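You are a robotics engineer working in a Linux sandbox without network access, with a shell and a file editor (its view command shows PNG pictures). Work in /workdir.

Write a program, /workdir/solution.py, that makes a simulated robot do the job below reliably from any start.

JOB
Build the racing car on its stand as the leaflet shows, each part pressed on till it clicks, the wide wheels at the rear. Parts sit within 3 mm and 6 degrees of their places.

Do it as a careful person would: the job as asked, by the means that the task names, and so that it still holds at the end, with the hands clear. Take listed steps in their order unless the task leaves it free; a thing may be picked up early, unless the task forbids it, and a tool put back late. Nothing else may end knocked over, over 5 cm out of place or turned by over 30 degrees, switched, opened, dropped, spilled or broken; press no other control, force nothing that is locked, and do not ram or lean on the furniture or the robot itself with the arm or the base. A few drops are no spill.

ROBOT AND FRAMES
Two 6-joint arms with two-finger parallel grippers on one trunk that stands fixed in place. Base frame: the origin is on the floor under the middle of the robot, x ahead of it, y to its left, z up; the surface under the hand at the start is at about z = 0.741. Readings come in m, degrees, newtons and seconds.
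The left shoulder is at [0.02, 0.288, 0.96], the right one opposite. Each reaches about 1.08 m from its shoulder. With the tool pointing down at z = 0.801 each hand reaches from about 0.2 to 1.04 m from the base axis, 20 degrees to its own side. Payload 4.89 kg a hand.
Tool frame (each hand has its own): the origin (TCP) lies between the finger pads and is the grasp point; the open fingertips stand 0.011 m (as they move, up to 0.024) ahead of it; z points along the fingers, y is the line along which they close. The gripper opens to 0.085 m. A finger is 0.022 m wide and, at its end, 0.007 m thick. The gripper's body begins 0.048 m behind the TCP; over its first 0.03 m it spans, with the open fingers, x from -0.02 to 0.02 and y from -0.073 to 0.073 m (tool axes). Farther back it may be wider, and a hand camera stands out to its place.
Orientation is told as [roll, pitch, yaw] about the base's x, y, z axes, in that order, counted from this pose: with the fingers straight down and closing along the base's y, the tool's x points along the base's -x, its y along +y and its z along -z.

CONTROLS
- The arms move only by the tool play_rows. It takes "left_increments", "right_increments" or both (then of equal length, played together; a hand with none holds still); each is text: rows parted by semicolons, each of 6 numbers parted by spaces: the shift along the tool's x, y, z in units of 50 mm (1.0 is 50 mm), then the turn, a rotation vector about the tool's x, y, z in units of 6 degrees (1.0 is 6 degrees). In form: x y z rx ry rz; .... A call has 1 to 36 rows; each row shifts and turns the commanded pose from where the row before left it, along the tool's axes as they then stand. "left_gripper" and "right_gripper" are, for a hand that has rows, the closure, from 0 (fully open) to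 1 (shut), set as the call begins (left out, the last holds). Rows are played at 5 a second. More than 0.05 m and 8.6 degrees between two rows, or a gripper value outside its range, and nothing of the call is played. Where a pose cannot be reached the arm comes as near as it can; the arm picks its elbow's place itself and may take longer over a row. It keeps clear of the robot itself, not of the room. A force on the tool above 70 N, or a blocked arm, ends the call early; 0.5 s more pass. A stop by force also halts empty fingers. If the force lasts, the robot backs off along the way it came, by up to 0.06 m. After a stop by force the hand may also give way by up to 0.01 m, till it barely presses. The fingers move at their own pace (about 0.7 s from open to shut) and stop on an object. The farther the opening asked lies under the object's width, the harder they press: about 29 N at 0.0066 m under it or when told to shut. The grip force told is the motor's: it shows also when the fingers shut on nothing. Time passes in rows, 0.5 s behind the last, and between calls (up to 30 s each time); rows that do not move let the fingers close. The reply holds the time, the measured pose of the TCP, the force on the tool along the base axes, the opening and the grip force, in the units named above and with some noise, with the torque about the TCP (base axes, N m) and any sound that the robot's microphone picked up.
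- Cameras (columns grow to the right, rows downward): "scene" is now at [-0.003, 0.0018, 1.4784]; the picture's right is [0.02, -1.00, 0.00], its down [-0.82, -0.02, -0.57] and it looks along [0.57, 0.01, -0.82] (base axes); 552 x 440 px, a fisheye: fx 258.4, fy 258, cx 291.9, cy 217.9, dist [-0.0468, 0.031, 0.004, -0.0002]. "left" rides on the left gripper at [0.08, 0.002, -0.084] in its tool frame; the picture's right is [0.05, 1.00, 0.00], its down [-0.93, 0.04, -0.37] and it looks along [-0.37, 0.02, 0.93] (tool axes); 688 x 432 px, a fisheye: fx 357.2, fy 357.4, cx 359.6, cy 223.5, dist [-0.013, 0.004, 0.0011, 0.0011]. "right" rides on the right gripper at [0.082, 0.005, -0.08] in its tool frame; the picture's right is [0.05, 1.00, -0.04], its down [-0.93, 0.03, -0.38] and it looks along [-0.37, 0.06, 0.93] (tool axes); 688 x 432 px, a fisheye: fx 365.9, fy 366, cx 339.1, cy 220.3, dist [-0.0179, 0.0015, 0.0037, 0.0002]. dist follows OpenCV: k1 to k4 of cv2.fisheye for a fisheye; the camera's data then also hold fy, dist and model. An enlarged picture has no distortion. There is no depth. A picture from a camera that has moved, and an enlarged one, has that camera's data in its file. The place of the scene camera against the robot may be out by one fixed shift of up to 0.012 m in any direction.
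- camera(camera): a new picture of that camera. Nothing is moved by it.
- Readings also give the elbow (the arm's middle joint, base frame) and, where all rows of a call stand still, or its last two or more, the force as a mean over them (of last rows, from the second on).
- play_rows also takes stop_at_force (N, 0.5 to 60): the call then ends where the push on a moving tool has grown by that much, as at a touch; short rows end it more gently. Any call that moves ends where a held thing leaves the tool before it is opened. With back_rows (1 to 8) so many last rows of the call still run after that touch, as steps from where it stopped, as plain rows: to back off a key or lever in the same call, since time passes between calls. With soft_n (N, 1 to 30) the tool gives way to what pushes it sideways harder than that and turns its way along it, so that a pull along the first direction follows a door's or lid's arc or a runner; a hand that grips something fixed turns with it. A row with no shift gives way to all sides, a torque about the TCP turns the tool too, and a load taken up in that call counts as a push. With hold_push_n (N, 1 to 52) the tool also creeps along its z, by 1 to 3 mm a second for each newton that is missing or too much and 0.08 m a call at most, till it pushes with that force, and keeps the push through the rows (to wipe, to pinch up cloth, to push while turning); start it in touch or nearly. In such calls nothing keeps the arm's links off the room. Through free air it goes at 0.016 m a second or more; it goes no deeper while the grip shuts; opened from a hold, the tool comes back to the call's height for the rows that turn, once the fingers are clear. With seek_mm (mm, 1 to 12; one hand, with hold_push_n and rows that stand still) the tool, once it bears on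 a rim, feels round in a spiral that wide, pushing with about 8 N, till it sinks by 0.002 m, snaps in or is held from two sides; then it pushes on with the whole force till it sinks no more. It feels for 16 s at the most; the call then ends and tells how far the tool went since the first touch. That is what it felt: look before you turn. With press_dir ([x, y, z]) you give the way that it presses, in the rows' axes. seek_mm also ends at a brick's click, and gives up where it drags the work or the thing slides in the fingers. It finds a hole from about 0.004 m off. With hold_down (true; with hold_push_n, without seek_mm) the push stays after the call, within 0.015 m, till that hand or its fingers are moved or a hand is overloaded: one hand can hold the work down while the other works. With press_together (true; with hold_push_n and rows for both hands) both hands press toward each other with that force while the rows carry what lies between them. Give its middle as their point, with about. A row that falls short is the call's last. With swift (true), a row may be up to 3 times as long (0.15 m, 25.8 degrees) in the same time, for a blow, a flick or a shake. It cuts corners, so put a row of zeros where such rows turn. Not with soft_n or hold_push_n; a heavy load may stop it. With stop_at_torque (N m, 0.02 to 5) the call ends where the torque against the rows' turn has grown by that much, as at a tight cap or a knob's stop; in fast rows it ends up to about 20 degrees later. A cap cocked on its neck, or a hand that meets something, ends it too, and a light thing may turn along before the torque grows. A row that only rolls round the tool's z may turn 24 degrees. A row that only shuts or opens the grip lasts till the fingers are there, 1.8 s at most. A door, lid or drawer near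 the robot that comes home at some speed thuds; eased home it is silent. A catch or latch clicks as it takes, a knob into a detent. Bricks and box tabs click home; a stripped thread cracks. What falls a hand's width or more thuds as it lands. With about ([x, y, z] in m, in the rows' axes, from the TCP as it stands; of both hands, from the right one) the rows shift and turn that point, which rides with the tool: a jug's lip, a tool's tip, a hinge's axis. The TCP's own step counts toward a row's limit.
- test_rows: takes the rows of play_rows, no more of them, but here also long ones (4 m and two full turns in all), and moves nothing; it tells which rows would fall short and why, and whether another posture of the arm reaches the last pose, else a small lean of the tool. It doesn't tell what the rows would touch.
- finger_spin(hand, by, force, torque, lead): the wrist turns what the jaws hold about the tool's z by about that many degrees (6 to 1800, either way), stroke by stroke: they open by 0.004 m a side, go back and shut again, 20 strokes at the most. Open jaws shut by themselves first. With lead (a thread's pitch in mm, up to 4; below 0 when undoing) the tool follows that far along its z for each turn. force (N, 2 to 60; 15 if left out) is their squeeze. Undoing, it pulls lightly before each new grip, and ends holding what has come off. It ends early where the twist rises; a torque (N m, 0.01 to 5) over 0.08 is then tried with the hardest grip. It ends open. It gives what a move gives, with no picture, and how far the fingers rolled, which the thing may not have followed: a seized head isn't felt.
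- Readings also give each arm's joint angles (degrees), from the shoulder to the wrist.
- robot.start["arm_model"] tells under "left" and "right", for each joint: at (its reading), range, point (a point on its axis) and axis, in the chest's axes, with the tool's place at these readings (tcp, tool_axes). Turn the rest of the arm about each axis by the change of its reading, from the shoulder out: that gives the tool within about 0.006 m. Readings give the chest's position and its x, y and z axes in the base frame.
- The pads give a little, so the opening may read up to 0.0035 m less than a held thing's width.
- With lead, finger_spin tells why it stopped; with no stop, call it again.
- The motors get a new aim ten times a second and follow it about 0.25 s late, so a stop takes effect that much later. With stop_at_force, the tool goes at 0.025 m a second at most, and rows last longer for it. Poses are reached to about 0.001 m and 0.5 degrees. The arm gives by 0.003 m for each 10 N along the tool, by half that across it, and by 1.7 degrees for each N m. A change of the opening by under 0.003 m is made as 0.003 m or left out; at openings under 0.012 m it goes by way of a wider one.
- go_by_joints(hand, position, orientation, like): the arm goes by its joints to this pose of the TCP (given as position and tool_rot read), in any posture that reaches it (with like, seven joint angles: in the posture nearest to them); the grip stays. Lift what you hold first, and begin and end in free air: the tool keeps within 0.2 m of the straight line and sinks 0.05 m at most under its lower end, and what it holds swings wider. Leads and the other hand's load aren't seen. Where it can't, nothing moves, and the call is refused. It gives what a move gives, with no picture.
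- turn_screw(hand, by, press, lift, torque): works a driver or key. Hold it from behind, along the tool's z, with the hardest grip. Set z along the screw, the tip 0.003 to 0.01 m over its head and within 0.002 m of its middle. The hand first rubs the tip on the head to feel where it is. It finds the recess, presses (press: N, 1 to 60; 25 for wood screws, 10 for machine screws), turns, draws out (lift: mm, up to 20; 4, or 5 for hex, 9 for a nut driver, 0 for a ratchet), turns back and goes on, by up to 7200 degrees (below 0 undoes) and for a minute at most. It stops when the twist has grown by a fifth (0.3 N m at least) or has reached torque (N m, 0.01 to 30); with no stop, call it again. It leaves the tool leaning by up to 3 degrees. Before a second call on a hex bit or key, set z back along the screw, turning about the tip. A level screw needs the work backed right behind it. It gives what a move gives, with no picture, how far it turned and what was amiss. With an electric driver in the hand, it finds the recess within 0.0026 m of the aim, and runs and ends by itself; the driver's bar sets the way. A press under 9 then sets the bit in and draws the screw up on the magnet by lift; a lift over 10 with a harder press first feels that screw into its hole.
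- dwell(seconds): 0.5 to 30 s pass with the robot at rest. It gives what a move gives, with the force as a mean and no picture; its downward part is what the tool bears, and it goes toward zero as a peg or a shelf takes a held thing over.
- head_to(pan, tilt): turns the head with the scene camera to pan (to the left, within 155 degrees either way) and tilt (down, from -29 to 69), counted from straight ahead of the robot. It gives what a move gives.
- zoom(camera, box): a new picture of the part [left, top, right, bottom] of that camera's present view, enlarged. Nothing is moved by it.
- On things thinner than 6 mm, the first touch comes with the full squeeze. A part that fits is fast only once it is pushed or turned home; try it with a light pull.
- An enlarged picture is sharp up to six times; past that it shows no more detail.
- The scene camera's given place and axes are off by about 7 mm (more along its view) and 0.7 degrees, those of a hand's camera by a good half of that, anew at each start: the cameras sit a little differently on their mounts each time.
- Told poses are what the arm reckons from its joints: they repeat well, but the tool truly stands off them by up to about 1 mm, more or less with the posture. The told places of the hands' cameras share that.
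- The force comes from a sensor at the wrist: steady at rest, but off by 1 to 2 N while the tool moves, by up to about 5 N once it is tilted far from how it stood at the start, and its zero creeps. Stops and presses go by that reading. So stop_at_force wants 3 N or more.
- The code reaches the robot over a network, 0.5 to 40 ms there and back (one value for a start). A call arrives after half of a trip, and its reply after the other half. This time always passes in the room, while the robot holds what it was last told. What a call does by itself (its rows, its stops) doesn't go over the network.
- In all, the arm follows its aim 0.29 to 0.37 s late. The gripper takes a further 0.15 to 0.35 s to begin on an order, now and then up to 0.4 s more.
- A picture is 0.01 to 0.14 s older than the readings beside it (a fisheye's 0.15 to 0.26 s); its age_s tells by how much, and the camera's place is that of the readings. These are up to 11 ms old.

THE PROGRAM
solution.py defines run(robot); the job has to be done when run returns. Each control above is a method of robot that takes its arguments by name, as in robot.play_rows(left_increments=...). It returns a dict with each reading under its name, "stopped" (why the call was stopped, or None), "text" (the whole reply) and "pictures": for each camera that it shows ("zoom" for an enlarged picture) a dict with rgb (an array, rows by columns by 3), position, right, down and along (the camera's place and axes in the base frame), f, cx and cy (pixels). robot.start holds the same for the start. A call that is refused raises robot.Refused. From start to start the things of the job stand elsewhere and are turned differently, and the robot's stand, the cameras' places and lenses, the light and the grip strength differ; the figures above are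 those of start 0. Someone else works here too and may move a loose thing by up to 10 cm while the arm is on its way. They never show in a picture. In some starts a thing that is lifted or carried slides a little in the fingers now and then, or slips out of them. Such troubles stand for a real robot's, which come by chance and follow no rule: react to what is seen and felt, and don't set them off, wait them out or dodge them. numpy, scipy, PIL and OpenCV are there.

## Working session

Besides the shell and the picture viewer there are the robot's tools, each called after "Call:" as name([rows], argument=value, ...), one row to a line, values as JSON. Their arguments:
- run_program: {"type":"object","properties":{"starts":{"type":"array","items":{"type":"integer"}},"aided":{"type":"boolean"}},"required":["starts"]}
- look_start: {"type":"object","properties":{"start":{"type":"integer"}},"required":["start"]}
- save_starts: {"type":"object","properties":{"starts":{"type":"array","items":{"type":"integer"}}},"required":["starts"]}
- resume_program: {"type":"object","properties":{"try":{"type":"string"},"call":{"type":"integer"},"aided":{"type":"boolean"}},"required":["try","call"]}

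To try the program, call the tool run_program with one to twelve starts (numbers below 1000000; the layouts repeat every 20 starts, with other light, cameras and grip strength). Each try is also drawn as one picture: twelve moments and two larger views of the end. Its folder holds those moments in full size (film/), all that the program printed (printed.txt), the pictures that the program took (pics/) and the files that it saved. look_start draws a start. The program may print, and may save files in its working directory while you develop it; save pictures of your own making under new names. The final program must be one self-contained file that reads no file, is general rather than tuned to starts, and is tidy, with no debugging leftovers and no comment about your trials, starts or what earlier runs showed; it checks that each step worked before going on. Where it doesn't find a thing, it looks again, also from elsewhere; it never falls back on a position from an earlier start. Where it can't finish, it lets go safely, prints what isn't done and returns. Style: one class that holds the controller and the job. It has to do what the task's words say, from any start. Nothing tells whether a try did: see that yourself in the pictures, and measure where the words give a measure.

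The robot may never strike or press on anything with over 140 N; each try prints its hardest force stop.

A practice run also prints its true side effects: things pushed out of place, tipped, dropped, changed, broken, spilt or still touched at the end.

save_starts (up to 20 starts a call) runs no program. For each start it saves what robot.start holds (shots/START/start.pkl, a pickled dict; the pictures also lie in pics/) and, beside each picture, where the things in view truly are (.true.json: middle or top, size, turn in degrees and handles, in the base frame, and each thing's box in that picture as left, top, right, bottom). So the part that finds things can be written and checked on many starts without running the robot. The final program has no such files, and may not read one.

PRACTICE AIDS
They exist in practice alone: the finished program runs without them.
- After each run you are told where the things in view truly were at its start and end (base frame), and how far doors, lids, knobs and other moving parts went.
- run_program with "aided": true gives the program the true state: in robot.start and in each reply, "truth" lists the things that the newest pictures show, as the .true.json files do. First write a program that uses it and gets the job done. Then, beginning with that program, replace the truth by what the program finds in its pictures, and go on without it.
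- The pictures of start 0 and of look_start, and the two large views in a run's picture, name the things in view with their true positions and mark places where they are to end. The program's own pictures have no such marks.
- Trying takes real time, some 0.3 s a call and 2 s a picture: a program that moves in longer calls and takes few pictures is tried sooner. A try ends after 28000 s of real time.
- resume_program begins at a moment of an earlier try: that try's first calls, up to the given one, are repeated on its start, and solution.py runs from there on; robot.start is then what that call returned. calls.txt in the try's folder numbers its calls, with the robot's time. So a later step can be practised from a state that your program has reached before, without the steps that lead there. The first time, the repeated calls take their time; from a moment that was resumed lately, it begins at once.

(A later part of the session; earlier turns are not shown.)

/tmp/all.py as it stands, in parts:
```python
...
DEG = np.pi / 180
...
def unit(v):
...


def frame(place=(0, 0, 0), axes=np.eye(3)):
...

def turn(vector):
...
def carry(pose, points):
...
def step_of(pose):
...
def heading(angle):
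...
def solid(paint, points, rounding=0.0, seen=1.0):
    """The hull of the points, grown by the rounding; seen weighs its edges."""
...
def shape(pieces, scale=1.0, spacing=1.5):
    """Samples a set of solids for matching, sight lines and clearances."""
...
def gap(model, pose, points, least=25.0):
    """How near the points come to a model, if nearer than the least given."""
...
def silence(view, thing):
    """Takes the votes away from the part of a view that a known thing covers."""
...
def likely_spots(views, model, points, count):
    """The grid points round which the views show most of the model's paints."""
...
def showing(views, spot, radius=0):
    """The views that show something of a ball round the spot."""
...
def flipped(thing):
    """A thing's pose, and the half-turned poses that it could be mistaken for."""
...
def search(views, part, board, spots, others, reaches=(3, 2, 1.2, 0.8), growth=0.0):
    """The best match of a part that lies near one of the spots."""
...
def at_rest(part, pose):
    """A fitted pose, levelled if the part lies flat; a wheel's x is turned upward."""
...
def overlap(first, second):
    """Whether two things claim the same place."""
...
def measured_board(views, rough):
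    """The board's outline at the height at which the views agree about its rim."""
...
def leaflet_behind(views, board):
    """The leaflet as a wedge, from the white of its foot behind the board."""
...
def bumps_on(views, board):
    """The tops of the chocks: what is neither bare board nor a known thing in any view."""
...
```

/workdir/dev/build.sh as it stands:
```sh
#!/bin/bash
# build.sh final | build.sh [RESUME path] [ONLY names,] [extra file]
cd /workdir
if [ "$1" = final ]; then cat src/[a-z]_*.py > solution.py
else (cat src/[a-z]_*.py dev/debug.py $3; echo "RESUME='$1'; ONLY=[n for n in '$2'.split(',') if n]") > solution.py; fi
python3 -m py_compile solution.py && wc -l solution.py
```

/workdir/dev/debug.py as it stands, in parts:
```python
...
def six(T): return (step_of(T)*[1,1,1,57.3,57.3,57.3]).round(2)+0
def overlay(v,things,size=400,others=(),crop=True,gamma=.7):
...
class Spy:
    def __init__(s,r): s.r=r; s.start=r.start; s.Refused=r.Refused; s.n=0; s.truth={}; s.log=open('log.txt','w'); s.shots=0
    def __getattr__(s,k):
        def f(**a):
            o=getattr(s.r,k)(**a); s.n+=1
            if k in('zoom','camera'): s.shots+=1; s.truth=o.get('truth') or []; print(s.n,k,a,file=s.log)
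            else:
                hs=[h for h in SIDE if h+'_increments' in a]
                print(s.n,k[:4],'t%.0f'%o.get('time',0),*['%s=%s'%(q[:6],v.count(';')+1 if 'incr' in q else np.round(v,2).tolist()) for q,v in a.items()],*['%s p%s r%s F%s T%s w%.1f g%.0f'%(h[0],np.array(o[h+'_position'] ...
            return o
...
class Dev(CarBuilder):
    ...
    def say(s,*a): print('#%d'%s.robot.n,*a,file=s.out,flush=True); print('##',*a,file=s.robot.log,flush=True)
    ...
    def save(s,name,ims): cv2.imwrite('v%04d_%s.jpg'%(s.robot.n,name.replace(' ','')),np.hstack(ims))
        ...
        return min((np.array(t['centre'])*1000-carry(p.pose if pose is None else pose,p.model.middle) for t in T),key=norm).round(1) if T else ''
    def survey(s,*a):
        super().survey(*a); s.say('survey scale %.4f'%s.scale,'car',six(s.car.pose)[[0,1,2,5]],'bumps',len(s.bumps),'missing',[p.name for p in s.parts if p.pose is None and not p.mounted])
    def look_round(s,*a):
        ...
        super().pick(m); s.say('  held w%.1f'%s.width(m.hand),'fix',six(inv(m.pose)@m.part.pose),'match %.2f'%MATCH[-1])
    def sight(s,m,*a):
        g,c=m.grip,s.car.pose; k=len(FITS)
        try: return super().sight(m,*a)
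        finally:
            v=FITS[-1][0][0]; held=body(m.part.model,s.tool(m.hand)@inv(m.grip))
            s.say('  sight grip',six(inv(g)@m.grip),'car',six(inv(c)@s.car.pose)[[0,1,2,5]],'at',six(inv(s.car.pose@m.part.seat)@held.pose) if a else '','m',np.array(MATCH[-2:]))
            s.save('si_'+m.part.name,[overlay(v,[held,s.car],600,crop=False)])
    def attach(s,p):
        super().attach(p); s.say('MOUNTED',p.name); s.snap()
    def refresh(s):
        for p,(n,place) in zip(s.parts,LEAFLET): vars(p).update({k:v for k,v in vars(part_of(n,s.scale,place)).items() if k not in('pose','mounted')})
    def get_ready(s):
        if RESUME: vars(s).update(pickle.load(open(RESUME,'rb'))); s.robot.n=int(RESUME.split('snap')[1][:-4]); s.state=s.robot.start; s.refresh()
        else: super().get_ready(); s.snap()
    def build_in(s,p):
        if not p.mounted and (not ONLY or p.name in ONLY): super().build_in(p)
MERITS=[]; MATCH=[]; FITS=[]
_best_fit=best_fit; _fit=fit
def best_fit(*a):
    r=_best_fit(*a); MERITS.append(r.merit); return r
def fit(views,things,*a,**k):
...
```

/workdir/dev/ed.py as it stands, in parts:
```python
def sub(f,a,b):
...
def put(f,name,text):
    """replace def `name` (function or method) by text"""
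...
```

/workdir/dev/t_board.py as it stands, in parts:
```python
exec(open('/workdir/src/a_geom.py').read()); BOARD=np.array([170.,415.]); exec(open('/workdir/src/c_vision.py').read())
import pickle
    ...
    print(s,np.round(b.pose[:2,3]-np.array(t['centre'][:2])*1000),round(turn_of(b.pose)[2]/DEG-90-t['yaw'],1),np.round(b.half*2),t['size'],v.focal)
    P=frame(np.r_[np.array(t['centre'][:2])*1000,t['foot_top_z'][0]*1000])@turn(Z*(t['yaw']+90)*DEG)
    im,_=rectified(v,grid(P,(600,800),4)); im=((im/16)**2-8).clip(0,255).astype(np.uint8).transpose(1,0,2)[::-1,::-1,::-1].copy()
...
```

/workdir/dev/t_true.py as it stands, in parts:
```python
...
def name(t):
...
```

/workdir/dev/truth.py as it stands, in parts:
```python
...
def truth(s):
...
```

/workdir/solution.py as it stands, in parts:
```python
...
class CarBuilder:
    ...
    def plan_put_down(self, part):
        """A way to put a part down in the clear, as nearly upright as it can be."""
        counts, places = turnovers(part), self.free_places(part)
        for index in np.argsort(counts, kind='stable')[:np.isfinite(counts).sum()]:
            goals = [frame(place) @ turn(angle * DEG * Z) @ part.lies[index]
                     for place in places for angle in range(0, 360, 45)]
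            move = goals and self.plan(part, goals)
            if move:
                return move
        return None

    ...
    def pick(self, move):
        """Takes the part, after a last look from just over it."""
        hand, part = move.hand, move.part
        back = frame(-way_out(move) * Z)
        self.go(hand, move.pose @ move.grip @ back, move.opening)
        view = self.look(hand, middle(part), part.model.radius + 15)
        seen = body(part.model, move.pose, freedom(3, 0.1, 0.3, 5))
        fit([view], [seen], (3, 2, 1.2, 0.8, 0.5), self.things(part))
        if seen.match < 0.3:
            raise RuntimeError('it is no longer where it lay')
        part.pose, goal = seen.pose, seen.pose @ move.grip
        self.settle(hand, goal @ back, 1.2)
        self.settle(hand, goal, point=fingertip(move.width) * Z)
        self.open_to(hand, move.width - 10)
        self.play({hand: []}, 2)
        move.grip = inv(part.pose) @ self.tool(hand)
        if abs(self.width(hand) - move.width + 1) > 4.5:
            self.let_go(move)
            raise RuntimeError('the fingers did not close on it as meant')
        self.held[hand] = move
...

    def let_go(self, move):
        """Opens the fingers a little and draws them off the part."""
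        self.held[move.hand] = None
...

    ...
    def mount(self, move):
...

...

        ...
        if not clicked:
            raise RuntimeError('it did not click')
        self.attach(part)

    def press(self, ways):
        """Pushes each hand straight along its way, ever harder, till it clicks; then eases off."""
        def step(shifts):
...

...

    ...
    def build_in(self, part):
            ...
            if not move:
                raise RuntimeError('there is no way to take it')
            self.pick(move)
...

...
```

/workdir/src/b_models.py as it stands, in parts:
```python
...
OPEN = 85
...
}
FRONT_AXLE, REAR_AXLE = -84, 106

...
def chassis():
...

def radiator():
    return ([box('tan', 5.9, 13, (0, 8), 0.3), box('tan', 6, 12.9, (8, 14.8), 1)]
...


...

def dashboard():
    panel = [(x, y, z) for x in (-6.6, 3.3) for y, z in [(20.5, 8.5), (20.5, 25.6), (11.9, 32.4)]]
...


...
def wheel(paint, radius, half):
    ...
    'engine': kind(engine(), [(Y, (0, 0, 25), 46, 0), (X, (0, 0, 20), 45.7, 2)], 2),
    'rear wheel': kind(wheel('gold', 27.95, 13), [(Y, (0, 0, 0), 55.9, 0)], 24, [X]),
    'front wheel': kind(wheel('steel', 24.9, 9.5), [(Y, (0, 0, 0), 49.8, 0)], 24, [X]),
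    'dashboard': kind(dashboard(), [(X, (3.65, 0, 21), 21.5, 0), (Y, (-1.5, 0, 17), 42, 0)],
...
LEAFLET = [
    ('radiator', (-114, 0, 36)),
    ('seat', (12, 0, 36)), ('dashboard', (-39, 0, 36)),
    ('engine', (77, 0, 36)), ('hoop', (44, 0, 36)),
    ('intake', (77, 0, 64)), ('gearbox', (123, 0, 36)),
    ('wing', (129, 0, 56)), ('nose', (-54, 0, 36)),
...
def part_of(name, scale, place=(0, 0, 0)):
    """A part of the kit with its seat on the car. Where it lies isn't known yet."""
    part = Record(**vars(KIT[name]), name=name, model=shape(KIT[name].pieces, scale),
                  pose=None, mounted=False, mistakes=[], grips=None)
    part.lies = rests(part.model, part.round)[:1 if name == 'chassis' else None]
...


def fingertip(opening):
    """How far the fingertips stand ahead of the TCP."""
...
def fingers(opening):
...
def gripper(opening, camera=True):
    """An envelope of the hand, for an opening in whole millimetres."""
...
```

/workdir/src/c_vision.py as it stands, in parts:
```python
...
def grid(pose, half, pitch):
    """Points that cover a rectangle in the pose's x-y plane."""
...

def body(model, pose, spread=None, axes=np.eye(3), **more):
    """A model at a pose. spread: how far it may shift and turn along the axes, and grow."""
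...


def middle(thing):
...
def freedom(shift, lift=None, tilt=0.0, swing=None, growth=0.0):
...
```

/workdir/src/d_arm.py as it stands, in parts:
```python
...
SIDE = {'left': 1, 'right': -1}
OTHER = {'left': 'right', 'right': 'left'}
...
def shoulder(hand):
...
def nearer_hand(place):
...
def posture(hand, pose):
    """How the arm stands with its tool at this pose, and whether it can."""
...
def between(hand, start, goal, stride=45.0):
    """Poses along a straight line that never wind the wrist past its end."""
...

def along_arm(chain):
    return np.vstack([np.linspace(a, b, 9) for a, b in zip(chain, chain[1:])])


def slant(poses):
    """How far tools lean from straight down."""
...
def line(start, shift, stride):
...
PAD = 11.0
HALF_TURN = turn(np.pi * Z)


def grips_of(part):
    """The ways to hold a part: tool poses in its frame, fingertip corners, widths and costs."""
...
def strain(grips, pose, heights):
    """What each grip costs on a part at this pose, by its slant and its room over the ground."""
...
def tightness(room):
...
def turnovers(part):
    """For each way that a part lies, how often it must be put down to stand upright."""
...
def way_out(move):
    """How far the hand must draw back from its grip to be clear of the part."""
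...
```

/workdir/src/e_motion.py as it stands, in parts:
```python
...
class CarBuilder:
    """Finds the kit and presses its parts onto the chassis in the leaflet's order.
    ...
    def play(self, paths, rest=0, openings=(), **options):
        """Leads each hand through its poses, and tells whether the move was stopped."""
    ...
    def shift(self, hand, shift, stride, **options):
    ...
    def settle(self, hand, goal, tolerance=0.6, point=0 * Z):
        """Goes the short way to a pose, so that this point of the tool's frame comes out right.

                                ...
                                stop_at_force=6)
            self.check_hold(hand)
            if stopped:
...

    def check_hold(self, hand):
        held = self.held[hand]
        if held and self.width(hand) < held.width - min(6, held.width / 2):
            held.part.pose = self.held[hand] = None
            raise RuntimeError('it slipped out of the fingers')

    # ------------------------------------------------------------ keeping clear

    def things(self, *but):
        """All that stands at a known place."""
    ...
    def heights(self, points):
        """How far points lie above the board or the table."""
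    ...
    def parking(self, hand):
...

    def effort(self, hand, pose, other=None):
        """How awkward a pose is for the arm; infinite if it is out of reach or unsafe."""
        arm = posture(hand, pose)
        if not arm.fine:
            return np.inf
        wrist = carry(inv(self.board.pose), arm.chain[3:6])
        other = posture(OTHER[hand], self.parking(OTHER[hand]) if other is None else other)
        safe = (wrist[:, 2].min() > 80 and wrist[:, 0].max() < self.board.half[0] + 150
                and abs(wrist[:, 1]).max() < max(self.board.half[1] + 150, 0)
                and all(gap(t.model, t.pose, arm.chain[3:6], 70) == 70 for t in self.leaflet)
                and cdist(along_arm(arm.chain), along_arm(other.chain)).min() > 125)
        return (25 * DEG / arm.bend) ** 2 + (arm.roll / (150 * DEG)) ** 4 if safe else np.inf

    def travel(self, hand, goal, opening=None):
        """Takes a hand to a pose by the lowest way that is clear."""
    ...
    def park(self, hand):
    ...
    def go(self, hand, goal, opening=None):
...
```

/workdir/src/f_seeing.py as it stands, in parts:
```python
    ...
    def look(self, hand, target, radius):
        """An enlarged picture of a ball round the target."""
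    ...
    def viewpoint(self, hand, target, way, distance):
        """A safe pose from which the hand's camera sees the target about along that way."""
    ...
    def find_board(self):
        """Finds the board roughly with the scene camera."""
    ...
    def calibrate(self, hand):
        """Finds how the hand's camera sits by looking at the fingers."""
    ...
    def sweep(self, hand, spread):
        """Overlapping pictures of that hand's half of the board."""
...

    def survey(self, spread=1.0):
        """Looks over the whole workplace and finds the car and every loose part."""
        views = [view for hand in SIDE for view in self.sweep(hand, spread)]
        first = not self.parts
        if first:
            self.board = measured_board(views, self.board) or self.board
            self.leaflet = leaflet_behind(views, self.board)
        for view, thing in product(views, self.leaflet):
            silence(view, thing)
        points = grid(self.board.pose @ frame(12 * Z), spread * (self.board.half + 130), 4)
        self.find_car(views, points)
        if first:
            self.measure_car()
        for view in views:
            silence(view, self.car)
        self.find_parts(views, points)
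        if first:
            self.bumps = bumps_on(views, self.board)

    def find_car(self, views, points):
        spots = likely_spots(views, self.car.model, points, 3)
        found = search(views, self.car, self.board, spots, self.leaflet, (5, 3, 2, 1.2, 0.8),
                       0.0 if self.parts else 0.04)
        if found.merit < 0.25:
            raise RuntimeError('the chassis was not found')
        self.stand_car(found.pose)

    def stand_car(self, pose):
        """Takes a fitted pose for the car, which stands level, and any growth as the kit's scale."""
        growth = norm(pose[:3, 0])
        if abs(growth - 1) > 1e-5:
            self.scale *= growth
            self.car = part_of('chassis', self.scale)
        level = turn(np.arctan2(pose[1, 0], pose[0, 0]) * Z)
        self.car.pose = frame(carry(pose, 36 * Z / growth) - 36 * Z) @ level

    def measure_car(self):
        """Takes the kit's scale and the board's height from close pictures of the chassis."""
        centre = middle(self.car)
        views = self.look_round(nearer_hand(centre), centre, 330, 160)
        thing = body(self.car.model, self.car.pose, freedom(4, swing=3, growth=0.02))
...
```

```bash
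cd /workdir && cat > src/g_job.py <<'EOF'

    # ------------------------------------------------------------ planning

    def cost_at(self, hand, pose, width, opening, cloud, other=None):
        """What it costs to have the hand there, its fingers between the width and the opening."""
        cost = self.effort(hand, pose, other)
        if np.isfinite(cost):
            room = self.room(pose @ frame((fingertip(width) - fingertip(opening)) * Z), opening, cloud)
            cost += tightness(room) if room > 1 else np.inf
        return cost

    def plan(self, part, goals, ignored, steepest=np.pi, extra=lambda *_: 0):
        """The easiest way to take a part to one of the goals, which differ in place and yaw only."""
        @lru_cache(maxsize=None)
        def placing(hand, flip, k):
            width, poses = grips.widths[k], [goal @ grips.poses[k] @ FLIPS[flip] for goal in goals]
            each = [self.cost_at(hand, pose, width, width + 6, there) for pose in poses]
            best = np.argmin(each)
            more = extra(hand, poses[best], width) if np.isfinite(each[best]) else 0
            return each[best] + more, goals[best]

        grips = part.grips = part.grips or grips_of(part)
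        here, there = self.cloud(*ignored), self.cloud(part, *ignored)
        starts = [part.pose @ twin for twin in part.twins]
        costs = grips.costs + strain(grips, goals[0], self.heights)
        costs[slant(goals[0] @ grips.poses) > steepest] = np.inf
        costs = np.array([costs + strain(grips, start, self.heights) for start in starts])
        move, least, patience = None, np.inf, 250
        for twin, k in zip(*np.unravel_index(costs.argsort(None), costs.shape)):
            patience -= move is not None
            if costs[twin, k] + 2 >= least or not patience:
                break
            for hand, flip in product(SIDE, (0, 1)):
                grip, width = grips.poses[k] @ FLIPS[flip], grips.widths[k]
                taking, opening = min((self.cost_at(hand, starts[twin] @ grip, width, wider, here),
                                       wider) for wider in (width + 14, width + 8))
                if costs[twin, k] + taking < least:
                    cost, goal = placing(hand, flip, k)
                    if costs[twin, k] + taking + cost < least:
                        least = costs[twin, k] + taking + cost
                        move = Record(part=part, hand=hand, grip=grip, width=width, opening=opening,
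                                      start=starts[twin], goal=goal, mounts=False)
        return move

    def backing(self, wheel, car, hand, pose, cloud):
        """The cost and pose of the other hand as it backs the axle's far end against this one."""
        end = wheel.seat[:3, 3] * [1, -1, 1]
        outer = HUB_FACE * self.scale
        if any(part.mounted and norm(part.seat[:3, 3] - end) < 1 for part in self.parts):
            outer = 2 * abs(end[1]) - outer
        way = (car @ wheel.seat)[:3, 2]
        point = carry(car, end * [1, 0, 1]) - outer * way
        cloud = np.vstack([cloud, carry(pose, gripper(60).coarse)])
        choices = [(self.cost_at(OTHER[hand], frame(-6 * way) @ pusher, 0, 0, cloud, pose), pusher)
                   for pusher in pushers(point, way)]
        return min(choices, key=lambda choice: choice[0])

    def plan_pushing(self, part, car, cloud):
        """For each hand that it takes, where shut fingers push a part home, and which way."""
        seat = car @ part.seat
        near_axis = part.model.cloud[norm(part.model.cloud[:, :2] - PUSH_AT[:2], axis=1) < 9]
        point, way = carry(seat, near_axis[:, 2].max() * Z + (0 if part.round else PUSH_AT)), -seat[:3, 2]
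        pushes, least = None, np.inf
        for hand, pose in product(SIDE, pushers(point, way, seat[:3, 0])):
            cost = self.cost_at(hand, frame(-8 * way) @ pose, 0, 0, cloud)
            choice = {hand: (pose, way)}
            if part.round and cost < least:
                more, other = self.backing(part, car, hand, pose, cloud)
                cost, choice[OTHER[hand]] = cost + more, (other, -way)
            if cost < least:
                pushes, least = choice, cost
        return pushes

    def plan_mounting(self, part, ignored):
        def wheel_cost(hand, pose, width):
            return (self.cost_at(hand, frame(15 * seat[:3, 2]) @ pose, width, width, cloud)
                    + self.backing(part, self.car.pose, hand, pose, cloud)[0])

        seat, cloud = self.car.pose @ part.seat, self.cloud(part, *ignored)
        loose = self.cloud(part, self.car, *ignored)[len(self.bumps):]
        if min(gap(part.model, seat @ frame(height * Z), loose) for height in (0, 15)) < 3:
            return None
        move = self.plan(part, [seat], ignored, *((50 * DEG, wheel_cost) if part.round else [20 * DEG]))
        if move:
            move.mounts = True
        return move

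    def free_places(self, part):
        """Bare places on the board, well within reach and out of the way, to put a part down."""
        points = grid(self.board.pose, self.board.half - part.model.radius - 25, 15).reshape(-1, 3)
        room = KDTree(self.cloud(part)[:, :2]).query(points[:, :2])[0] - part.model.radius
        reach = norm(points - shoulder(nearer_hand(middle(part))), axis=1)
        from_car = norm(points - middle(self.car), axis=1)
        cost = (norm(points - middle(part), axis=1) + 3 * np.maximum(reach - 780, 0)
                + 4 * np.maximum(270 - from_car, 0) + 10 * np.maximum(45 - room, 0)
                + np.where(room > 8, 0, np.inf))
        places = []
        while len(places) < 2 and np.isfinite(cost.min()):
            places.append(points[cost.argmin()])
            cost[norm(points - places[-1], axis=1) < 60] = np.inf
        return places

    def plan_put_down(self, part, ignored):
        """A way to put a part down in the clear, as nearly upright as it can be."""
        part.grips = part.grips or grips_of(part)
        counts, places = turnovers(part), self.free_places(part)
        for index in np.argsort(counts, kind='stable')[:np.isfinite(counts).sum()]:
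            goals = [frame(place) @ turn(angle * DEG * Z) @ part.lies[index]
                     for place in places for angle in range(0, 360, 45)]
            move = goals and self.plan(part, goals, ignored)
            if move:
                return move
        return None

    def plan_shifting(self, car, ignored):
        """A way to set the car down nearby, where the hands can work on all that is left."""
        def cost(pose):
            x, y, _ = pose[:3, 3]
            return change(pose) + 3 * max(x - 740, 0) + 2 * max(abs(y) - 120, 0)

        def change(pose):
            return norm(step_of(inv(car.pose) @ pose) * [1, 1, 1, 90, 90, 90])

        cloud, fixed = self.cloud(car, *ignored), self.cloud(car, *self.parts)
        places = grid(self.board.pose, self.board.half - 50, 15).reshape(-1, 3)
        poses = [frame(place, car.pose[:3, :3]) @ turn(angle * DEG * Z)
                 for place in places for angle in range(-90, 91, 15)]
        foot = car.model.coarse[car.model.coarse[:, 2] < 5]
        for pose in sorted(poses, key=cost)[:1500]:
            if (change(pose) > 25 and self.heights(carry(pose, 1.2 * foot)).max() < 8
                    and gap(car.model, pose, cloud) > 8):
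                around = np.vstack([fixed, carry(pose, car.model.coarse)])
                if all(part.mounted or self.plan_pushing(part, pose, around) for part in self.parts):
                    return self.plan(car, [pose], ignored)
        return None

    def next_move(self, part):
        """The move that mounts a part, or else the one that has to come first."""
        attempts = [(self.plan_mounting, part), (self.plan_put_down, part)]
        if not self.plan_pushing(part, self.car.pose, self.cloud(*self.parts)):
            attempts.insert(0, (self.plan_shifting, self.car))
        for planner, thing in attempts + [(self.plan_shifting, self.car)]:
            others = self.things(thing, self.car, *self.leaflet)
            move = planner(thing, [])
            if not move and others:
                wish = planner(thing, others)
                move = wish and self.plan_put_down(self.most_in_the_way(wish, others), [])
            if move:
                return move
        raise RuntimeError('there is no way to take it')

    def most_in_the_way(self, move, others):
        hand = gripper(round(move.opening))
        needed = [(hand, move.start @ move.grip), (hand, move.goal @ move.grip),
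                  (move.part.model, move.goal)]
        if move.mounts and move.part.round:
            needed.append((gripper(0), self.backing(move.part, self.car.pose, move.hand, needed[1][1],
                                                    self.cloud(*self.parts))[1]))
        return min(others, key=lambda other: min(
            gap(model, pose, carry(other.pose, other.model.coarse), 100) for model, pose in needed))

    # ------------------------------------------------------------ handling

    def pick(self, move):
        """Takes the part, after a last look from just over it."""
        hand, part, back = move.hand, move.part, frame(-way_out(move) * Z)
        self.go(hand, move.start @ move.grip @ back, move.opening)
        view = self.look(hand, middle(part), part.model.radius + 15)
        seen = body(part.model, move.start, freedom(3, 0.1, 0.3, 5))
        fit([view], [seen], FINE, self.things(part))
        if seen.match < 0.3:
            raise RuntimeError('it is no longer where it lay')
        part.pose, goal = seen.pose, seen.pose @ move.grip
        self.settle(hand, goal @ back, 1.2)
        self.settle(hand, goal, point=fingertip(move.width) * Z)
        self.open_to(hand, move.width - 10, wait=2)
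        move.grip = inv(part.pose) @ self.tool(hand)
        if abs(self.width(hand) - move.width + 1) > 4.5:
            self.let_go(move)
            raise RuntimeError('the fingers did not close on it as meant')
        self.held[hand] = move
        self.shift(hand, 14 * Z, 5, rest=1)
        self.check_hold(hand)

    def let_go(self, move):
        """Opens the fingers a little and draws them off the part."""
        move.part.pose, self.held[move.hand] = self.tool(move.hand) @ inv(move.grip), None
        self.open_to(move.hand, max(move.width, self.width(move.hand)) + 6, wait=1)
        self.shift(move.hand, -way_out(move) * self.tool(move.hand)[:3, 2], 6, rest=1)

    def put_down(self, move):
        self.go(move.hand, frame(16 * Z) @ move.goal @ move.grip)
        self.sight(move, middle(body(move.part.model, move.goal)))
        self.settle(move.hand, frame(6 * Z) @ move.goal @ move.grip, 1.2)
        self.shift(move.hand, -10 * Z, 0.7, rest=2, stop_at_force=4)
        self.check_hold(move.hand)
        self.let_go(move)

    def sight(self, move, target):
        """Measures how the part sits in the fingers, in which it may have slid; gives the picture."""
        tool = self.tool(move.hand)
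        pose, model = tool @ inv(move.grip), move.part.model
        view = self.look(move.hand, (carry(pose, model.middle) + target) / 2, 70)
        trials = [body(model, pose, freedom(0.3, tilt=1), tool[:3, :3], bonus=0.06)]
        for slide in (0 * Z, -4 * Z, -9 * Z, 5 * tool[:3, 0], -5 * tool[:3, 0]):
            trials.append(body(model, frame(slide) @ pose, SLIDING, tool[:3, :3], bonus=0.0))
        for trial in trials:
            fit([view], [trial], FINE, self.things())
        held = max(trials, key=lambda trial: trial.match + trial.bonus)
        move.grip, move.match = inv(held.pose) @ tool, held.match
        view.screens.append(held)
        return view

    def line_up(self, move, height):
        """Holds the part that far off its seat, by pictures that show both it and the car."""
        hand, part = move.hand, move.part

        def goal(lift):
            return frame(lift * Z) @ self.car.pose @ part.seat @ frame(height * Z) @ move.grip

        def car_in_sight():
            view = self.sight(move, (self.car.pose @ part.seat)[:3, 3])
            if move.match < 0.25:
                raise RuntimeError('it sits askew in the fingers')
            return self.check_car([view])

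        self.go(hand, goal(28))
        if not car_in_sight():
            self.locate_car(hand)
            if not np.isfinite(self.cost_at(hand, goal(0), move.width, move.width, self.cloud())):
                raise RuntimeError('the car stands elsewhere now')
            self.go(hand, goal(28))
            car_in_sight()
        self.settle(hand, goal(28), 1)
        self.settle(hand, goal(0), 1)
        if part.round:
            cost, pose = self.backing(part, self.car.pose, hand, goal(0), self.cloud())
            if not np.isfinite(cost):
                raise RuntimeError('the other hand cannot back the axle')
            self.bear_on(OTHER[hand], pose, (self.car.pose @ part.seat)[:3, 2], 1)
        if not car_in_sight():
            raise RuntimeError('the car was lost from sight')
        self.settle(hand, goal(0), point=carry(inv(move.grip), part.model.cloud[:, 2].min() * Z))

    def bear_on(self, hand, pose, way, distance):
        """Brings shut fingers to that distance from where they are to push on the car."""
        over, car = frame(25 * Z - 12 * way) @ pose, self.car.pose
        self.travel(hand, over, 0)
        if not self.check_car([self.look(hand, pose[:3, 3] + 30 * way, 90)]):
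            self.car.pose = car
        pose = self.car.pose @ inv(car) @ pose
        self.settle(hand, frame(-(distance + 6) * way) @ pose, 1.2)
        self.settle(hand, frame(-distance * way) @ pose)

    def mount(self, move):
        """Sets the held part on its pegs, or its pin in the hub, and presses it home."""
        hand, part = move.hand, move.part
        height = 13 if part.round else 10
        self.line_up(move, height)
        seat, start = self.car.pose @ part.seat, self.tool(hand)
        ways = {hand: -seat[:3, 2], **({OTHER[hand]: seat[:3, 2]} if part.round else {})}
        for offset in FEELING:
            self.settle(hand, frame(seat[:3, :2] @ offset) @ start)
            self.shift(hand, (height + 6) * ways[hand], 0.8, rest=2, stop_at_force=6)
            self.check_hold(hand)
            sunk = (self.tool(hand) - start)[:3, 3] @ ways[hand]
            if sunk > (7.5 if part.round else 5.8):
                break
            self.shift(hand, -sunk * ways[hand], 2, rest=2)
        else:
            raise RuntimeError('it did not find its seat')
        clicked = self.press(ways)
        if part.round:
            self.shift(OTHER[hand], 6 * ways[hand], 3, rest=1)
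        self.let_go(move)
        if clicked:
            self.attach(part)

    def push_home(self, part):
        """Presses a part that already rests in its seat, with shut fingers."""
        pushes = self.plan_pushing(part, self.car.pose, self.cloud(part))
        if not pushes:
            raise RuntimeError('the fingers cannot get at it')
        for hand in SIDE:
            self.park(hand)
        for hand, (pose, way) in pushes.items():
            self.bear_on(hand, pose, way, 1 if hand != next(iter(pushes)) else 8)
        hand, (_, way) = next(iter(pushes.items()))
        self.shift(hand, 22 * way, 0.8, rest=2, stop_at_force=6)
        clicked = self.press({hand: way for hand, (_, way) in pushes.items()})
        for hand, (_, way) in pushes.items():
            self.shift(hand, -8 * way, 3, rest=1)
        if not clicked:
            raise RuntimeError('it did not click')
        self.attach(part)

    def press(self, ways):
        """Pushes each hand straight along its way, ever harder, till it clicks; then eases off."""
        def step(shifts):
            return self.play({hand: line(self.tool(hand), shifts[hand], 2) for hand in ways}, rest=2)

        clicks, shifts = self.clicks, {}
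        zeros = {hand: self.force(hand) for hand in ways}
        starts = {hand: self.tool(hand)[:3, 3] for hand in ways}
        aims = dict(starts)
        for force in range(12, 61, 6):
            for hand, way in ways.items():
                missing = self.force(hand) - zeros[hand] + force * way
                shifts[hand] = 0.12 * missing + 0.25 * (missing @ way) * way
                aims[hand] = aims[hand] + shifts[hand]
            if step(shifts):
                return self.clicks > clicks
            sunk = sum((self.tool(hand)[:3, 3] - starts[hand]) @ way for hand, way in ways.items())
            if self.clicks > clicks or sunk > 6:
                break
        step({hand: self.tool(hand)[:3, 3] - aims[hand] for hand in ways})
        return self.clicks > clicks

    def attach(self, part):
        """Makes a part that has clicked a piece of the car's model."""
        part.mounted = True
        self.car.pieces = self.car.pieces + [
            solid(p.paint, carry(part.seat, p.points * self.scale) / self.scale, p.rounding, p.seen)
            for p in part.pieces]
        self.car.model, self.car.grips = shape(self.car.pieces, self.scale), None

    def free_hands(self):
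        """Draws the hands back from whatever went wrong and puts down what they hold."""
        for hand in sorted(SIDE, key=lambda hand: self.held[hand] is not None):
            move, tool = self.held[hand], self.tool(hand)
            if move:
                move.goal = move.start
                self.put_down(move)
            elif self.room(tool, self.width(hand), self.cloud()) < 14:
                self.shift(hand, -35 * tool[:3, 2], 6, rest=1)

    # ------------------------------------------------------------ the steps

    def get_ready(self):
        for hand in SIDE:
            self.park(hand)
        self.find_board()
        for hand in SIDE:
            self.calibrate(hand)
        self.car = part_of('chassis', self.scale)
        self.survey()

    def advance(self, part):
        """Takes the next step toward having a part on the car."""
        self.locate(part)
        if in_seat(part, self.car.pose @ part.seat):
            self.push_home(part)
            return
        move = self.next_move(part)
        self.pick(move)
        if move.mounts:
            self.mount(move)
        else:
            self.put_down(move)
            if move.part is self.car:
                self.locate_car(move.hand)

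    def build_in(self, part):
        """Works on a part till it has clicked, starting afresh when something goes wrong."""
        trouble = None
        for _ in range(12):
            try:
                if trouble:
                    self.free_hands()
                trouble = None
                self.advance(part)
            except RuntimeError as error:
                trouble = error
                print(f'{part.name}: {error}')
            if part.mounted:
                return
        raise RuntimeError(f'the {part.name} could not be put on')

    def run(self):
        self.get_ready()
        for part in self.parts:
            self.build_in(part)
        for hand in SIDE:
            self.park(hand)


def run(robot):
    CarBuilder(robot).run()
EOF
cat >> src/d_arm.py <<'EOF'


def pushers(point, way, side=None):
    """Poses in which shut fingers bear on a point: down with their tips, or level with an edge."""
    tip = fingertip(0)
    if way[2] < -0.5:
        poses = [frame(point, np.c_[np.cross(side, way), side, way]) @ frame(-tip * Z)]
    else:
        upright = frame(point, np.c_[way, np.cross(way, Z), -Z])
        poses = [upright @ turn(lean * DEG * Y) @ frame([-PAD, 0, -tip]) for lean in (8, 20, 32, 44)]
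    return [pose @ flip for pose in poses for flip in FLIPS]


def in_seat(part, seat):
    """Whether a part rests on its pegs or in its hub, needing only a push."""
    off = min((step_of(inv(seat) @ part.pose @ twin) for twin in part.twins),
              key=lambda step: norm(step[3:]))
    return norm(off[:2]) < 2.5 and abs(off[2]) < 5.5 and norm(off[3:5 if part.round else 6]) < 8 * DEG
EOF
cd dev; python3 - <<'EOF'
from ed import *
sub('src/d_arm.py',"HALF_TURN = turn(np.pi * Z)\n",'''FLIPS = np.eye(4), turn(np.pi * Z)
PUSH_AT = np.array([-2.0, 0.0, 0.0])
SLIDING = np.array([2, 0.3, 2, DEG, 8 * DEG, DEG, 1e-5])  # how a part can move between the pads
FEELING = [(0, 0)] + [radius * heading(angle * DEG)[:2] for radius in (1.7, 3.0)
                      for angle in (0, 180, 90, 270, 45, 225, 135, 315)]
''')
sub('src/b_models.py',"FRONT_AXLE, REAR_AXLE = -84, 106","FRONT_AXLE, REAR_AXLE, HUB_FACE = -84, 106, 54")
sub('src/c_vision.py',"def body(model","FINE = 3, 2, 1.2, 0.8, 0.5  # how far edges are looked for, round by round\n\n\ndef body(model")
put('src/e_motion.py','open_to','''
    def open_to(self, hand, opening, wait=0):
        rows = 3 + wait + int(abs(opening - self.width(hand)) / 20)
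        self.play({hand: []}, rows, {hand: opening})
''')
put('src/e_motion.py','check_hold','''
    def check_hold(self, hand):
        held = self.held[hand]
        if held and self.width(hand) < held.width - min(6, held.width / 2):
            held.part.pose, self.held[hand] = self.tool(hand) @ inv(held.grip), None
            self.forget(held.part)
            raise RuntimeError('it slipped out of the fingers')
''')
put('src/e_motion.py','effort','''
    def effort(self, hand, pose, other=None):
        """How awkward a pose is for the arm; infinite if it is out of reach or unsafe."""
        arm = posture(hand, pose)
        if not arm.fine:
            return np.inf
        wrist = carry(inv(self.board.pose), arm.chain[3:6])
        apart = arms_apart(hand, pose, self.parking(OTHER[hand]) if other is None else other)
        if (apart < 125 or wrist[:, 2].min() < 80 or wrist[:, 0].max() > self.board.half[0] + 150
                or abs(wrist[:, 1]).max() > self.board.half[1] + 150
                or any(gap(t.model, t.pose, arm.chain[3:6], 70) < 70 for t in self.leaflet)):
            return np.inf
        return (25 * DEG / arm.bend) ** 2 + (arm.roll / (150 * DEG)) ** 4 + (170 / apart) ** 4
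''')
put('src/e_motion.py','travel','''
    def route(self, hand, goal, opening):
        """Two poses, over the hand and over its goal, and any detour, with a clear way between."""
        start, other, held = self.tool(hand), self.tool(OTHER[hand]), self.held[hand]
        cloud = np.vstack([self.cloud(), carry(other, gripper(OPEN).coarse)])
        apart = min(130, *(arms_apart(hand, pose, other) - 15 for pose in (start, goal)))

        def clear(pose):
            if held and gap(held.part.model, pose @ inv(held.grip), cloud) < 10:
                return False
            return self.room(pose, opening, cloud) > 14 and arms_apart(hand, pose, other) > apart

        for lift, detour in sorted(product(range(0, 300, 15), (0, 120, 240)), key=sum):
            level = min(start[2, 3], goal[2, 3]) + lift
            corners = [frame(max(0, level - pose[2, 3]) * Z) @ pose for pose in (start, goal)]
            if detour:
                farther = max(corners, key=lambda pose: pose[0, 3])
                corners.insert(1, frame(detour * SIDE[hand] * Y) @ farther)
            if not self.board or all(map(clear, corners + through(hand, corners, 15))):
                return corners
        return [frame(max(0, self.board.pose[2, 3] + 200 - pose[2, 3]) * Z) @ pose
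                for pose in (start, goal)]

    def travel(self, hand, goal, opening=None):
        """Takes a hand to a pose by the lowest way that is clear."""
        corners = self.route(hand, goal, max(opening or 0, self.width(hand)))
        rise, sink = (corners[0] - self.tool(hand))[:3, 3], (goal - corners[-1])[:3, 3]
        stride = 18 if self.held[hand] else 40
        stopped = (rise.any() and self.shift(hand, rise, stride, rest=1)
                   or self.play({hand: through(hand, [self.tool(hand), *corners[1:]], stride)}, 3,
                                {} if opening is None else {hand: opening}))
        self.check_hold(hand)
        if stopped:
            raise RuntimeError('the hand was stopped on its way')
        if sink.any():
            self.settle(hand, frame((self.tool(hand) - goal)[2, 3] * Z) @ goal, 2)
        self.settle(hand, goal, 6)
''')
sub('src/d_arm.py','''def along_arm(chain):
    return np.vstack([np.linspace(a, b, 9) for a, b in zip(chain, chain[1:])])
''','''def through(hand, corners, stride):
    return [pose for a, b in zip(corners, corners[1:]) for pose in between(hand, a, b, stride)]


def arms_apart(hand, pose, other):
    """The least distance between the two arms' centre lines."""
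    chains = posture(hand, pose).chain, posture(OTHER[hand], other).chain
    return cdist(*[np.linspace(c[:-1], c[1:], 9).reshape(-1, 3) for c in chains]).min()
''')
s=open('/workdir/src/f_seeing.py').read()
s=s[:s.index('    def survey(')]+'''    def survey(self, spread=1.0):
        """Looks over the whole workplace and finds the car and every loose part."""
        views = [view for hand in SIDE for view in self.sweep(hand, spread)]
        first = not self.parts
        if first:
            self.board = measured_board(views, self.board) or self.board
            self.leaflet = leaflet_behind(views, self.board)
        points = grid(self.board.pose @ frame(12 * Z), spread * (self.board.half + 130), 4)
        self.find_car(views, points)
        if first:
            self.measure_car()
        self.find_parts(views, points)
        if first:
            self.bumps = bumps_on(views, self.board)

    def around(self, centre):
        return grid(frame([*centre[:2], self.board.pose[2, 3] + 12]), (150, 150), 4)

    def find_car(self, views, points):
        for view, thing in product(views, self.leaflet):
            silence(view, thing)
        spots = likely_spots(views, self.car.model, points, 3)
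        found = search(views, self.car, self.board, spots, self.leaflet, (5, 3, 2, 1.2, 0.8),
                       0.0 if self.parts else 0.04)
        if found.merit < 0.25:
            raise RuntimeError('the car was not found')
        self.stand_car(found.pose)

    def stand_car(self, pose):
        """Takes a fitted pose for the car, which stands level, and any growth as the kit's scale."""
        growth = norm(pose[:3, 0])
        if abs(growth - 1) > 1e-5:
            self.scale *= growth
            self.car = part_of('chassis', self.scale)
        level = turn(np.arctan2(pose[1, 0], pose[0, 0]) * Z)
        self.car.pose = frame(carry(pose, 36 * Z / growth) - 36 * Z) @ level
        if self.parts:
            self.car.pose[2, 3] = self.board.pose[2, 3]

    def measure_car(self):
        """Takes the kit's scale and the board's height from close pictures of the chassis."""
        centre = middle(self.car)
        views = self.look_round(nearer_hand(centre), centre, 330, 160)
        thing = body(self.car.model, self.car.pose, freedom(4, swing=3, growth=0.02))
        fit(views, [thing], FINE, slack=0.1)
        self.stand_car(thing.pose)
        self.board.pose[2, 3] = self.car.pose[2, 3]
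        self.parts = [part_of(name, self.scale, place) for name, place in LEAFLET]

    def check_car(self, views):
        """Tells whether the car stands about where it stood, and if so takes its exact pose."""
        car = body(self.car.model, self.car.pose, freedom(3, 0.3, swing=3))
        fit(views, [car], (5, *FINE))
        if car.match > 0.3:
            self.car.pose = car.pose
        return car.match > 0.3

    def locate_car(self, hand):
        """Finds the car again after it has moved."""
        self.forget(self.car)
        centre = self.car.last_seen
        self.travel(hand, frame(max(0, centre[2] + 170 - self.tool(hand)[2, 3]) * Z) @ self.tool(hand))
        self.find_car(self.look_round(hand, centre, 400, 240), self.around(centre))

    def forget(self, part):
        if part.pose is not None:
            part.last_seen, part.pose = middle(part), None
            part.last_seen[2] = self.board.pose[2, 3] + 25

    def find_parts(self, views, points):
        """Gives each loose part a pose. The clearest and largest finds are taken first."""
        def accept(part, found):
            rivals = self.things(self.car, *self.leaflet) + part.mistakes
            if not any(overlap(found, rival) for rival in rivals):
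                part.pose = found.pose
                for view in views:
                    silence(view, found)

        def best_find(part, count):
            spots = [spot for spot in likely_spots(views, part.model, points, count)
                     if all(norm(spot - middle(mistake)) > 25 for mistake in part.mistakes)]
            return search(views, part, self.board, spots, self.things())

        for view in views:
            silence(view, self.car)
        loose = [part for part in self.parts if not part.mounted]
        former = [(part, best_fit(views, part, [part.pose], self.things(part), (2, 1.2, 0.8), 0))
                  for part in loose
                  if part.pose is not None and len(showing(views, middle(part), -20)) > 1]
        for part, _ in former:
            self.forget(part)
        for part, found in former:
            if found.merit > 0.4:
                accept(part, found)
        for least, smallest, count in [(0.55, 29, 3), (0.45, 18, 8), (0.45, 0, 8), (0.35, 0, 8),
                                       (0.15, 0, 8)]:
            finds = [(part, best_find(part, count)) for part in loose if part.pose is None
                     and (part.round or part.model.radius > smallest * self.scale)]
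            for part, found in sorted(finds, key=lambda find: -find[1].merit - 0.2 * find[0].round):
                if found.merit > least:
                    accept(part, found)

    def inspect(self, part):
        """Looks at a part closely, and tells whether it is there."""
        centre, others = middle(part), self.things(part)
        views = self.look_round(nearer_hand(centre), centre, 240, part.model.radius + 30)
        found = max(best_fit(views, part, flipped(part), others, FINE, 0),
                    search(views, part, self.board, [centre], others, FINE),
                    key=lambda result: result.merit)
        if found.merit < 0.3:
            part.mistakes.append(body(part.model, part.pose))
            self.forget(part)
            return False
        part.pose, part.mistakes = at_rest(part, found.pose), []
        return True

    def locate(self, part):
        """Makes sure where a part lies, and looks for it ever farther afield if need be."""
        if self.car.pose is None:
            self.locate_car(nearer_hand(self.car.last_seen))
        if part.pose is not None and self.inspect(part):
            return
        for spread in (None, 1.0, 1.15, 1.3):
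            if spread:
                self.survey(spread)
            elif part.last_seen is not None:
                views = self.look_round(nearer_hand(part.last_seen), part.last_seen, 400, 170)
                self.find_parts(views, self.around(part.last_seen))
            if part.pose is not None and self.inspect(part):
                return
        raise RuntimeError('it was not found')
'''
open('/workdir/src/f_seeing.py','w').write(s)
sub('src/b_models.py',"pose=None, mounted=False,","pose=None, last_seen=None, mounted=False,")
put('dev/debug.py','sight','''
    def sight(s,m,*a):
        g=m.grip; v=super().sight(m,*a); s.say('  sight',six(inv(g)@m.grip),'m',np.array(MATCH[-6:]))
        s.save('si_'+m.part.name,[overlay(v,[v.screens[-1],s.car],600,crop=False)] if 0 else [overlay(Record(**{**vars(v),'screens':v.screens[:1]}),[v.screens[-1]]+[s.car]*(m.part is not s.car),600,crop=False)]); return v
    def check_car(s,V):
        c=s.car.pose; r=super().check_car(V); s.say('  car',six(inv(c)@s.car.pose)[[0,1,2,5]],'m%.2f len%.0f'%(MATCH[-1],FITS[-1][1][0].length)); return r
    def press(s,ways):
        for h in ways:
            m=s.held[h]
            if m: s.say('  touch at',six(inv(s.car.pose@m.part.seat)@s.tool(h)@inv(m.grip)),'tries',s.robot.feels)
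        s.robot.peak=0; n=s.robot.n; h=next(iter(ways)); p=s.tool(h); r=super().press(ways); s.say('  press',r,'peak %.0f'%s.robot.peak,'steps',s.robot.n-n-1,'sunk %.1f'%((s.tool(h)-p)[:3,3]@ways[h]),'after',s.force(h)); return r
    def line_up(s,*a):
        super().line_up(*a); s.robot.feels=0
    def advance(s,p):
        try: super().advance(p)
        except RuntimeError as e:
            s.say('TROUBLE',*['%s:%d'%(f.name,f.lineno) for f in traceback.extract_tb(e.__traceback__)][2:],e); s.robot.troubles+=1
            if s.robot.troubles>=TROUBLES: raise ValueError('enough')
            raise
''')
sub('dev/debug.py',"s.shots=0\n","s.shots=0; s.peak=s.feels=s.troubles=0\n")
sub('dev/debug.py',"                hs=[h for h in SIDE if h+'_increments' in a]\n","                hs=[h for h in SIDE if h+'_increments' in a]; s.peak=max([s.peak]+[norm(o[h+'_ft_force']) for h in hs]); s.feels+=any(a[h+'_increments'].count(';')>18 for h in hs)\n")
sub('dev/debug.py',"if k not in('pose','mounted')})","if k not in('pose','mounted')})\n        s.car.last_seen=None")
sub('dev/build.sh','''if n]")''','''if n]; TROUBLES=${T:-3}")''')
EOF
cat > t_plan.py <<'EOF'
from lib import *
NAMES={'chassis':'chassis','radiator':'radiator','nose':'nose','seat':'seat','dashboard':'dashboard','hoop':'hoop','engine':'engine','intake':'intake','gearbox':'gearbox','wing':'wing','front':'front wheel','rear racing':'rear wheel'}
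def world(s,seed=0):
    rng=np.random.default_rng(s+100*seed); T=list({(t['name'],tuple(t['centre'])):t for t in truth(s)+truth(s+20)}.values())
    b=[t for t in T if 'project' in t['name']][0]; c=[t for t in T if 'chassis' in t['name']][0]; z=c['foot_top_z'][0]
    d=CarBuilder.__new__(CarBuilder); d.held=dict.fromkeys(SIDE); d.scale=c['size'][0]/.289
    d.board=Record(pose=frame([*np.array(b['centre'][:2])*1000,z*1000])@turn(Z*(b['yaw']+90)*DEG),half=np.array(b['size'][1::-1])*500)
    d.car=part_of('chassis',d.scale); d.car.pose=frame([*np.array(c['centre'][:2])*1000,z*1000])@turn(Z*c['yaw']*DEG)
    d.leaflet=[body(shape([solid('grey',[(d.board.half[0]+25+x,y,zz-12) for y in (-230,200) for x,zz in [(0,0),(0,5),(160,290),(200,290),(200,0)]])],spacing=6),d.board.pose)]
    d.parts=[part_of(n,d.scale,p) for n,p in LEAFLET]; d.mounts={h:frame([80,0,-84]) for h in SIDE}
    d.bumps=np.vstack([carry(d.board.pose,grid(frame([-115,y+k,8]),(14,4),2).reshape(-1,3)) for y in (-215,-110,105,210) for k in (-19,19)])
    for p in d.parts:
        m=[t for t in T if any(k in t['name'] and v==p.name for k,v in NAMES.items())]
        if not m: p.pose=None; continue
        t=m[0]; T=[q for q in T if not(q['name']==t['name'] and norm(np.subtract(q['centre'],t['centre']))<.02)]
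        lie=p.lies[0] if t['tilt']<45 else max(p.lies,key=lambda l:l[2,0])
        p.pose=frame([*np.array(t['centre'][:2])*1000,z*1000])@turn(Z*((t['yaw']+(90 if p.round else 0))*DEG if p.round or not seed else rng.uniform(0,7)))@lie
        p.pose[2,3]-=d.heights(carry(p.pose,p.model.cloud)).min()
    return d
if __name__=='__main__':
  for s in eval(sys.argv[1]):
    d=world(s,int(sys.argv[2])); out=[]; t0=time.time()
    for p in d.parts:
        t=time.time(); o=p.name[:4]
        for k in range(5 if p.pose is not None else 0):
            try:
                c=middle(p); h=nearer_hand(c); dx,dy,_=c-shoulder(h); [d.viewpoint(h,c,unit(.6*heading(np.arctan2(dy,dx)+a*DEG)-Z),240) for a in (-110,0,110)]
                m=d.next_move(p)
            except RuntimeError as e: o+=' FAIL(%s %s)'%(str(e)[-7:],middle(p).round()); break
            a,b=slant(m.start@m.grip)/DEG,slant(m.goal@m.grip)/DEG
            if not m.mounts or a>20 or b>5: o+=':%s%s%.0f/%.0f'%('' if m.part is p else m.part.name[:4].upper(),m.hand[0],a,b)
            if m.mounts: break
            m.part.pose=m.goal
        d.attach(p)
        if time.time()-t>12: o+='(%.0fs)'%(time.time()-t)
        if len(o)>4: out.append(o)
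    print(s,'%.0fs'%(time.time()-t0),*out,flush=True)
EOF
python3 t_plan.py "range(0,20,2)" 0 > o1 2>&1 & timeout 560 python3 t_plan.py "range(1,20,2)" 0; cat o1
```

```text
1 83s radi:CHASr0/0:CHASr0/0:CHASr0/0:CHASr0/0:CHASr0/0 dash FAIL(ok from [632. 174. 771.]) hoop(24s) wing:r40/45 nose FAIL(ok from [741. 146. 774.]) fron:FRONl0/0(19s) rear:r30/0(16s)
3 60s radi:l16/16:l29/60 dash:l45/45 hoop(17s) wing:r40/45 rear:l15/15 rear:r15/15
5 50s radi:l1/1:l29/60 dash:r30/60 hoop(14s) wing:r39/45 rear:REARr0/0 fron:l15/15 rear:r15/15
7 58s dash:r30/60 hoop(23s) wing:r25/60:l15/15 rear:CHASr0/0 rear:l15/15
0 53s radi:l1/1:l1/1:l44/45 dash:l0/0:l45/45 wing:r39/45 fron:CHASr0/0:r15/15 rear:r30/0(13s)
2 176s radi:l1/1:l44/45 dash:l30/60 hoop(22s) wing:r24/60 rear:l33/15(39s) rear:FRONl0/0:r15/15(93s)
4 57s radi:l1/1:l1/1:l44/45:r15/15 dash:l45/45 hoop:l15/15 wing:r24/60 nose:l15/15 rear:CHASr0/0 rear:l15/15
6 72s radi:l1/1:l29/60 seat:l15/15 dash:l0/0:l45/45 hoop(19s) wing:r24/60 nose:l15/15 rear:REARr0/0:l30/0(16s) fron:l15/15 rear:r15/15
8 64s radi:l44/45 dash:l30/60 hoop(23s) wing:r39/45 rear:REARr0/0 fron:l15/15 rear:r15/15 fron(12s)
10 62s radi:l29/60 dash:l0/0:l45/45 hoop(15s) inta:r15/15 gear:r15/15 wing:r39/45:r15/15 rear:r30/30(15s) fron:l21/15
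12 56s radi:l1/1:l29/60 dash:l45/45 hoop(20s) wing:r39/45 rear:l15/15 fron:l15/15 rear:r15/15
```

```bash
cd /workdir/dev; pkill -f t_plan; cat > t_tmp.py <<'EOF'
from t_plan import *
d=world(1); print(six(d.board.pose),d.board.half,six(d.car.pose))
for s in (0,4):
    d=world(s); p=d.parts[0]; g=p.grips=grips_of(p); print(s,middle(p),p.pose[:3,2],d.free_places(p))
    c=g.costs+strain(g,p.pose,d.heights)+strain(g,frame(d.free_places(p)[0])@p.lies[0],d.heights); print(np.isfinite(c).sum())
    for k in np.argsort(c)[:3]:
        print(round(c[k],1),round(slant(p.pose@g.poses[k])/DEG),[(round(float(d.effort('left',p.pose@g.poses[k]@f)),1),round(float(d.room(p.pose@g.poses[k]@f,g.widths[k]+8,d.cloud())),1)) for f in FLIPS])
import cProfile,pstats
d=world(0); p=d.parts[4]
for q in d.parts[:4]: d.attach(q)
cProfile.run('m=d.next_move(p)','/tmp/prof'); pstats.Stats('/tmp/prof').sort_stats('cumtime').print_stats(11)
print(m.width,six(m.grip),d.room(m.goal@m.grip,m.width+6,d.cloud(p)))
EOF
timeout 300 python3 t_tmp.py | cut -c1-170 | grep -v '^$'
```

```text
[ 679. -198.  761.    0.    0.   -9.] [163.5 400. ] [ 685.   -195.    761.     -0.     -0.   -101.01]
0 [755.   157.   758.55] [-0.34  0.94  0.01] [array([744.14, 308.25, 753.  ]), array([784.84, 245.26, 753.  ])]
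7
20.4 29 [(0.1, 0.6), (0.4, 2.7)]
20.5 59 [(0.1, -27.9), (0.4, -13.6)]
20.6 59 [(0.1, -27.1), (0.4, -12.3)]
4 [804.    93.   748.89] [0.97 0.22 0.01] [array([763.38, 105.98, 743.  ]), array([771.27, 273.5 , 743.  ])]
11
19.1 29 [(inf, 2.8), (inf, 2.8)]
19.3 59 [(inf, -27.5), (inf, -14.1)]
19.7 59 [(inf, -26.7), (inf, -13.2)]
Tue Jan  5 17:18:29 2027    /tmp/prof
         5465145 function calls (5429337 primitive calls) in 13.125 seconds
   Ordered by: cumulative time
   List reduced from 204 to 11 due to restriction <11>
   ncalls  tottime  percall  cumtime  percall filename:lineno(function)
        1    0.000    0.000   13.125   13.125 {built-in method builtins.exec}
        1    0.000    0.000   13.125   13.125 <string>:1(<module>)
        1    0.000    0.000   13.125   13.125 /tmp/all.py:1621(next_move)
        1    0.000    0.000   13.099   13.099 /tmp/all.py:1558(plan_mounting)
        1    0.050    0.050   13.097   13.097 /tmp/all.py:1496(plan)
    13194    0.055    0.000   12.822    0.001 /tmp/all.py:1488(cost_at)
53818/18010    0.020    0.000   11.176    0.001 {built-in method builtins.min}
    17472    0.026    0.000   11.162    0.001 /tmp/all.py:1519(<genexpr>)
     6949    0.029    0.000    8.822    0.001 /tmp/all.py:1205(room)
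    13900    4.592    0.000    8.461    0.001 /tmp/all.py:218(gap)
    13194    0.071    0.000    3.885    0.000 /tmp/all.py:1213(effort)
36.629757785467135 [ -6.     0.    46.2    0.   180.01   0.  ] 2.9546091239733414
```

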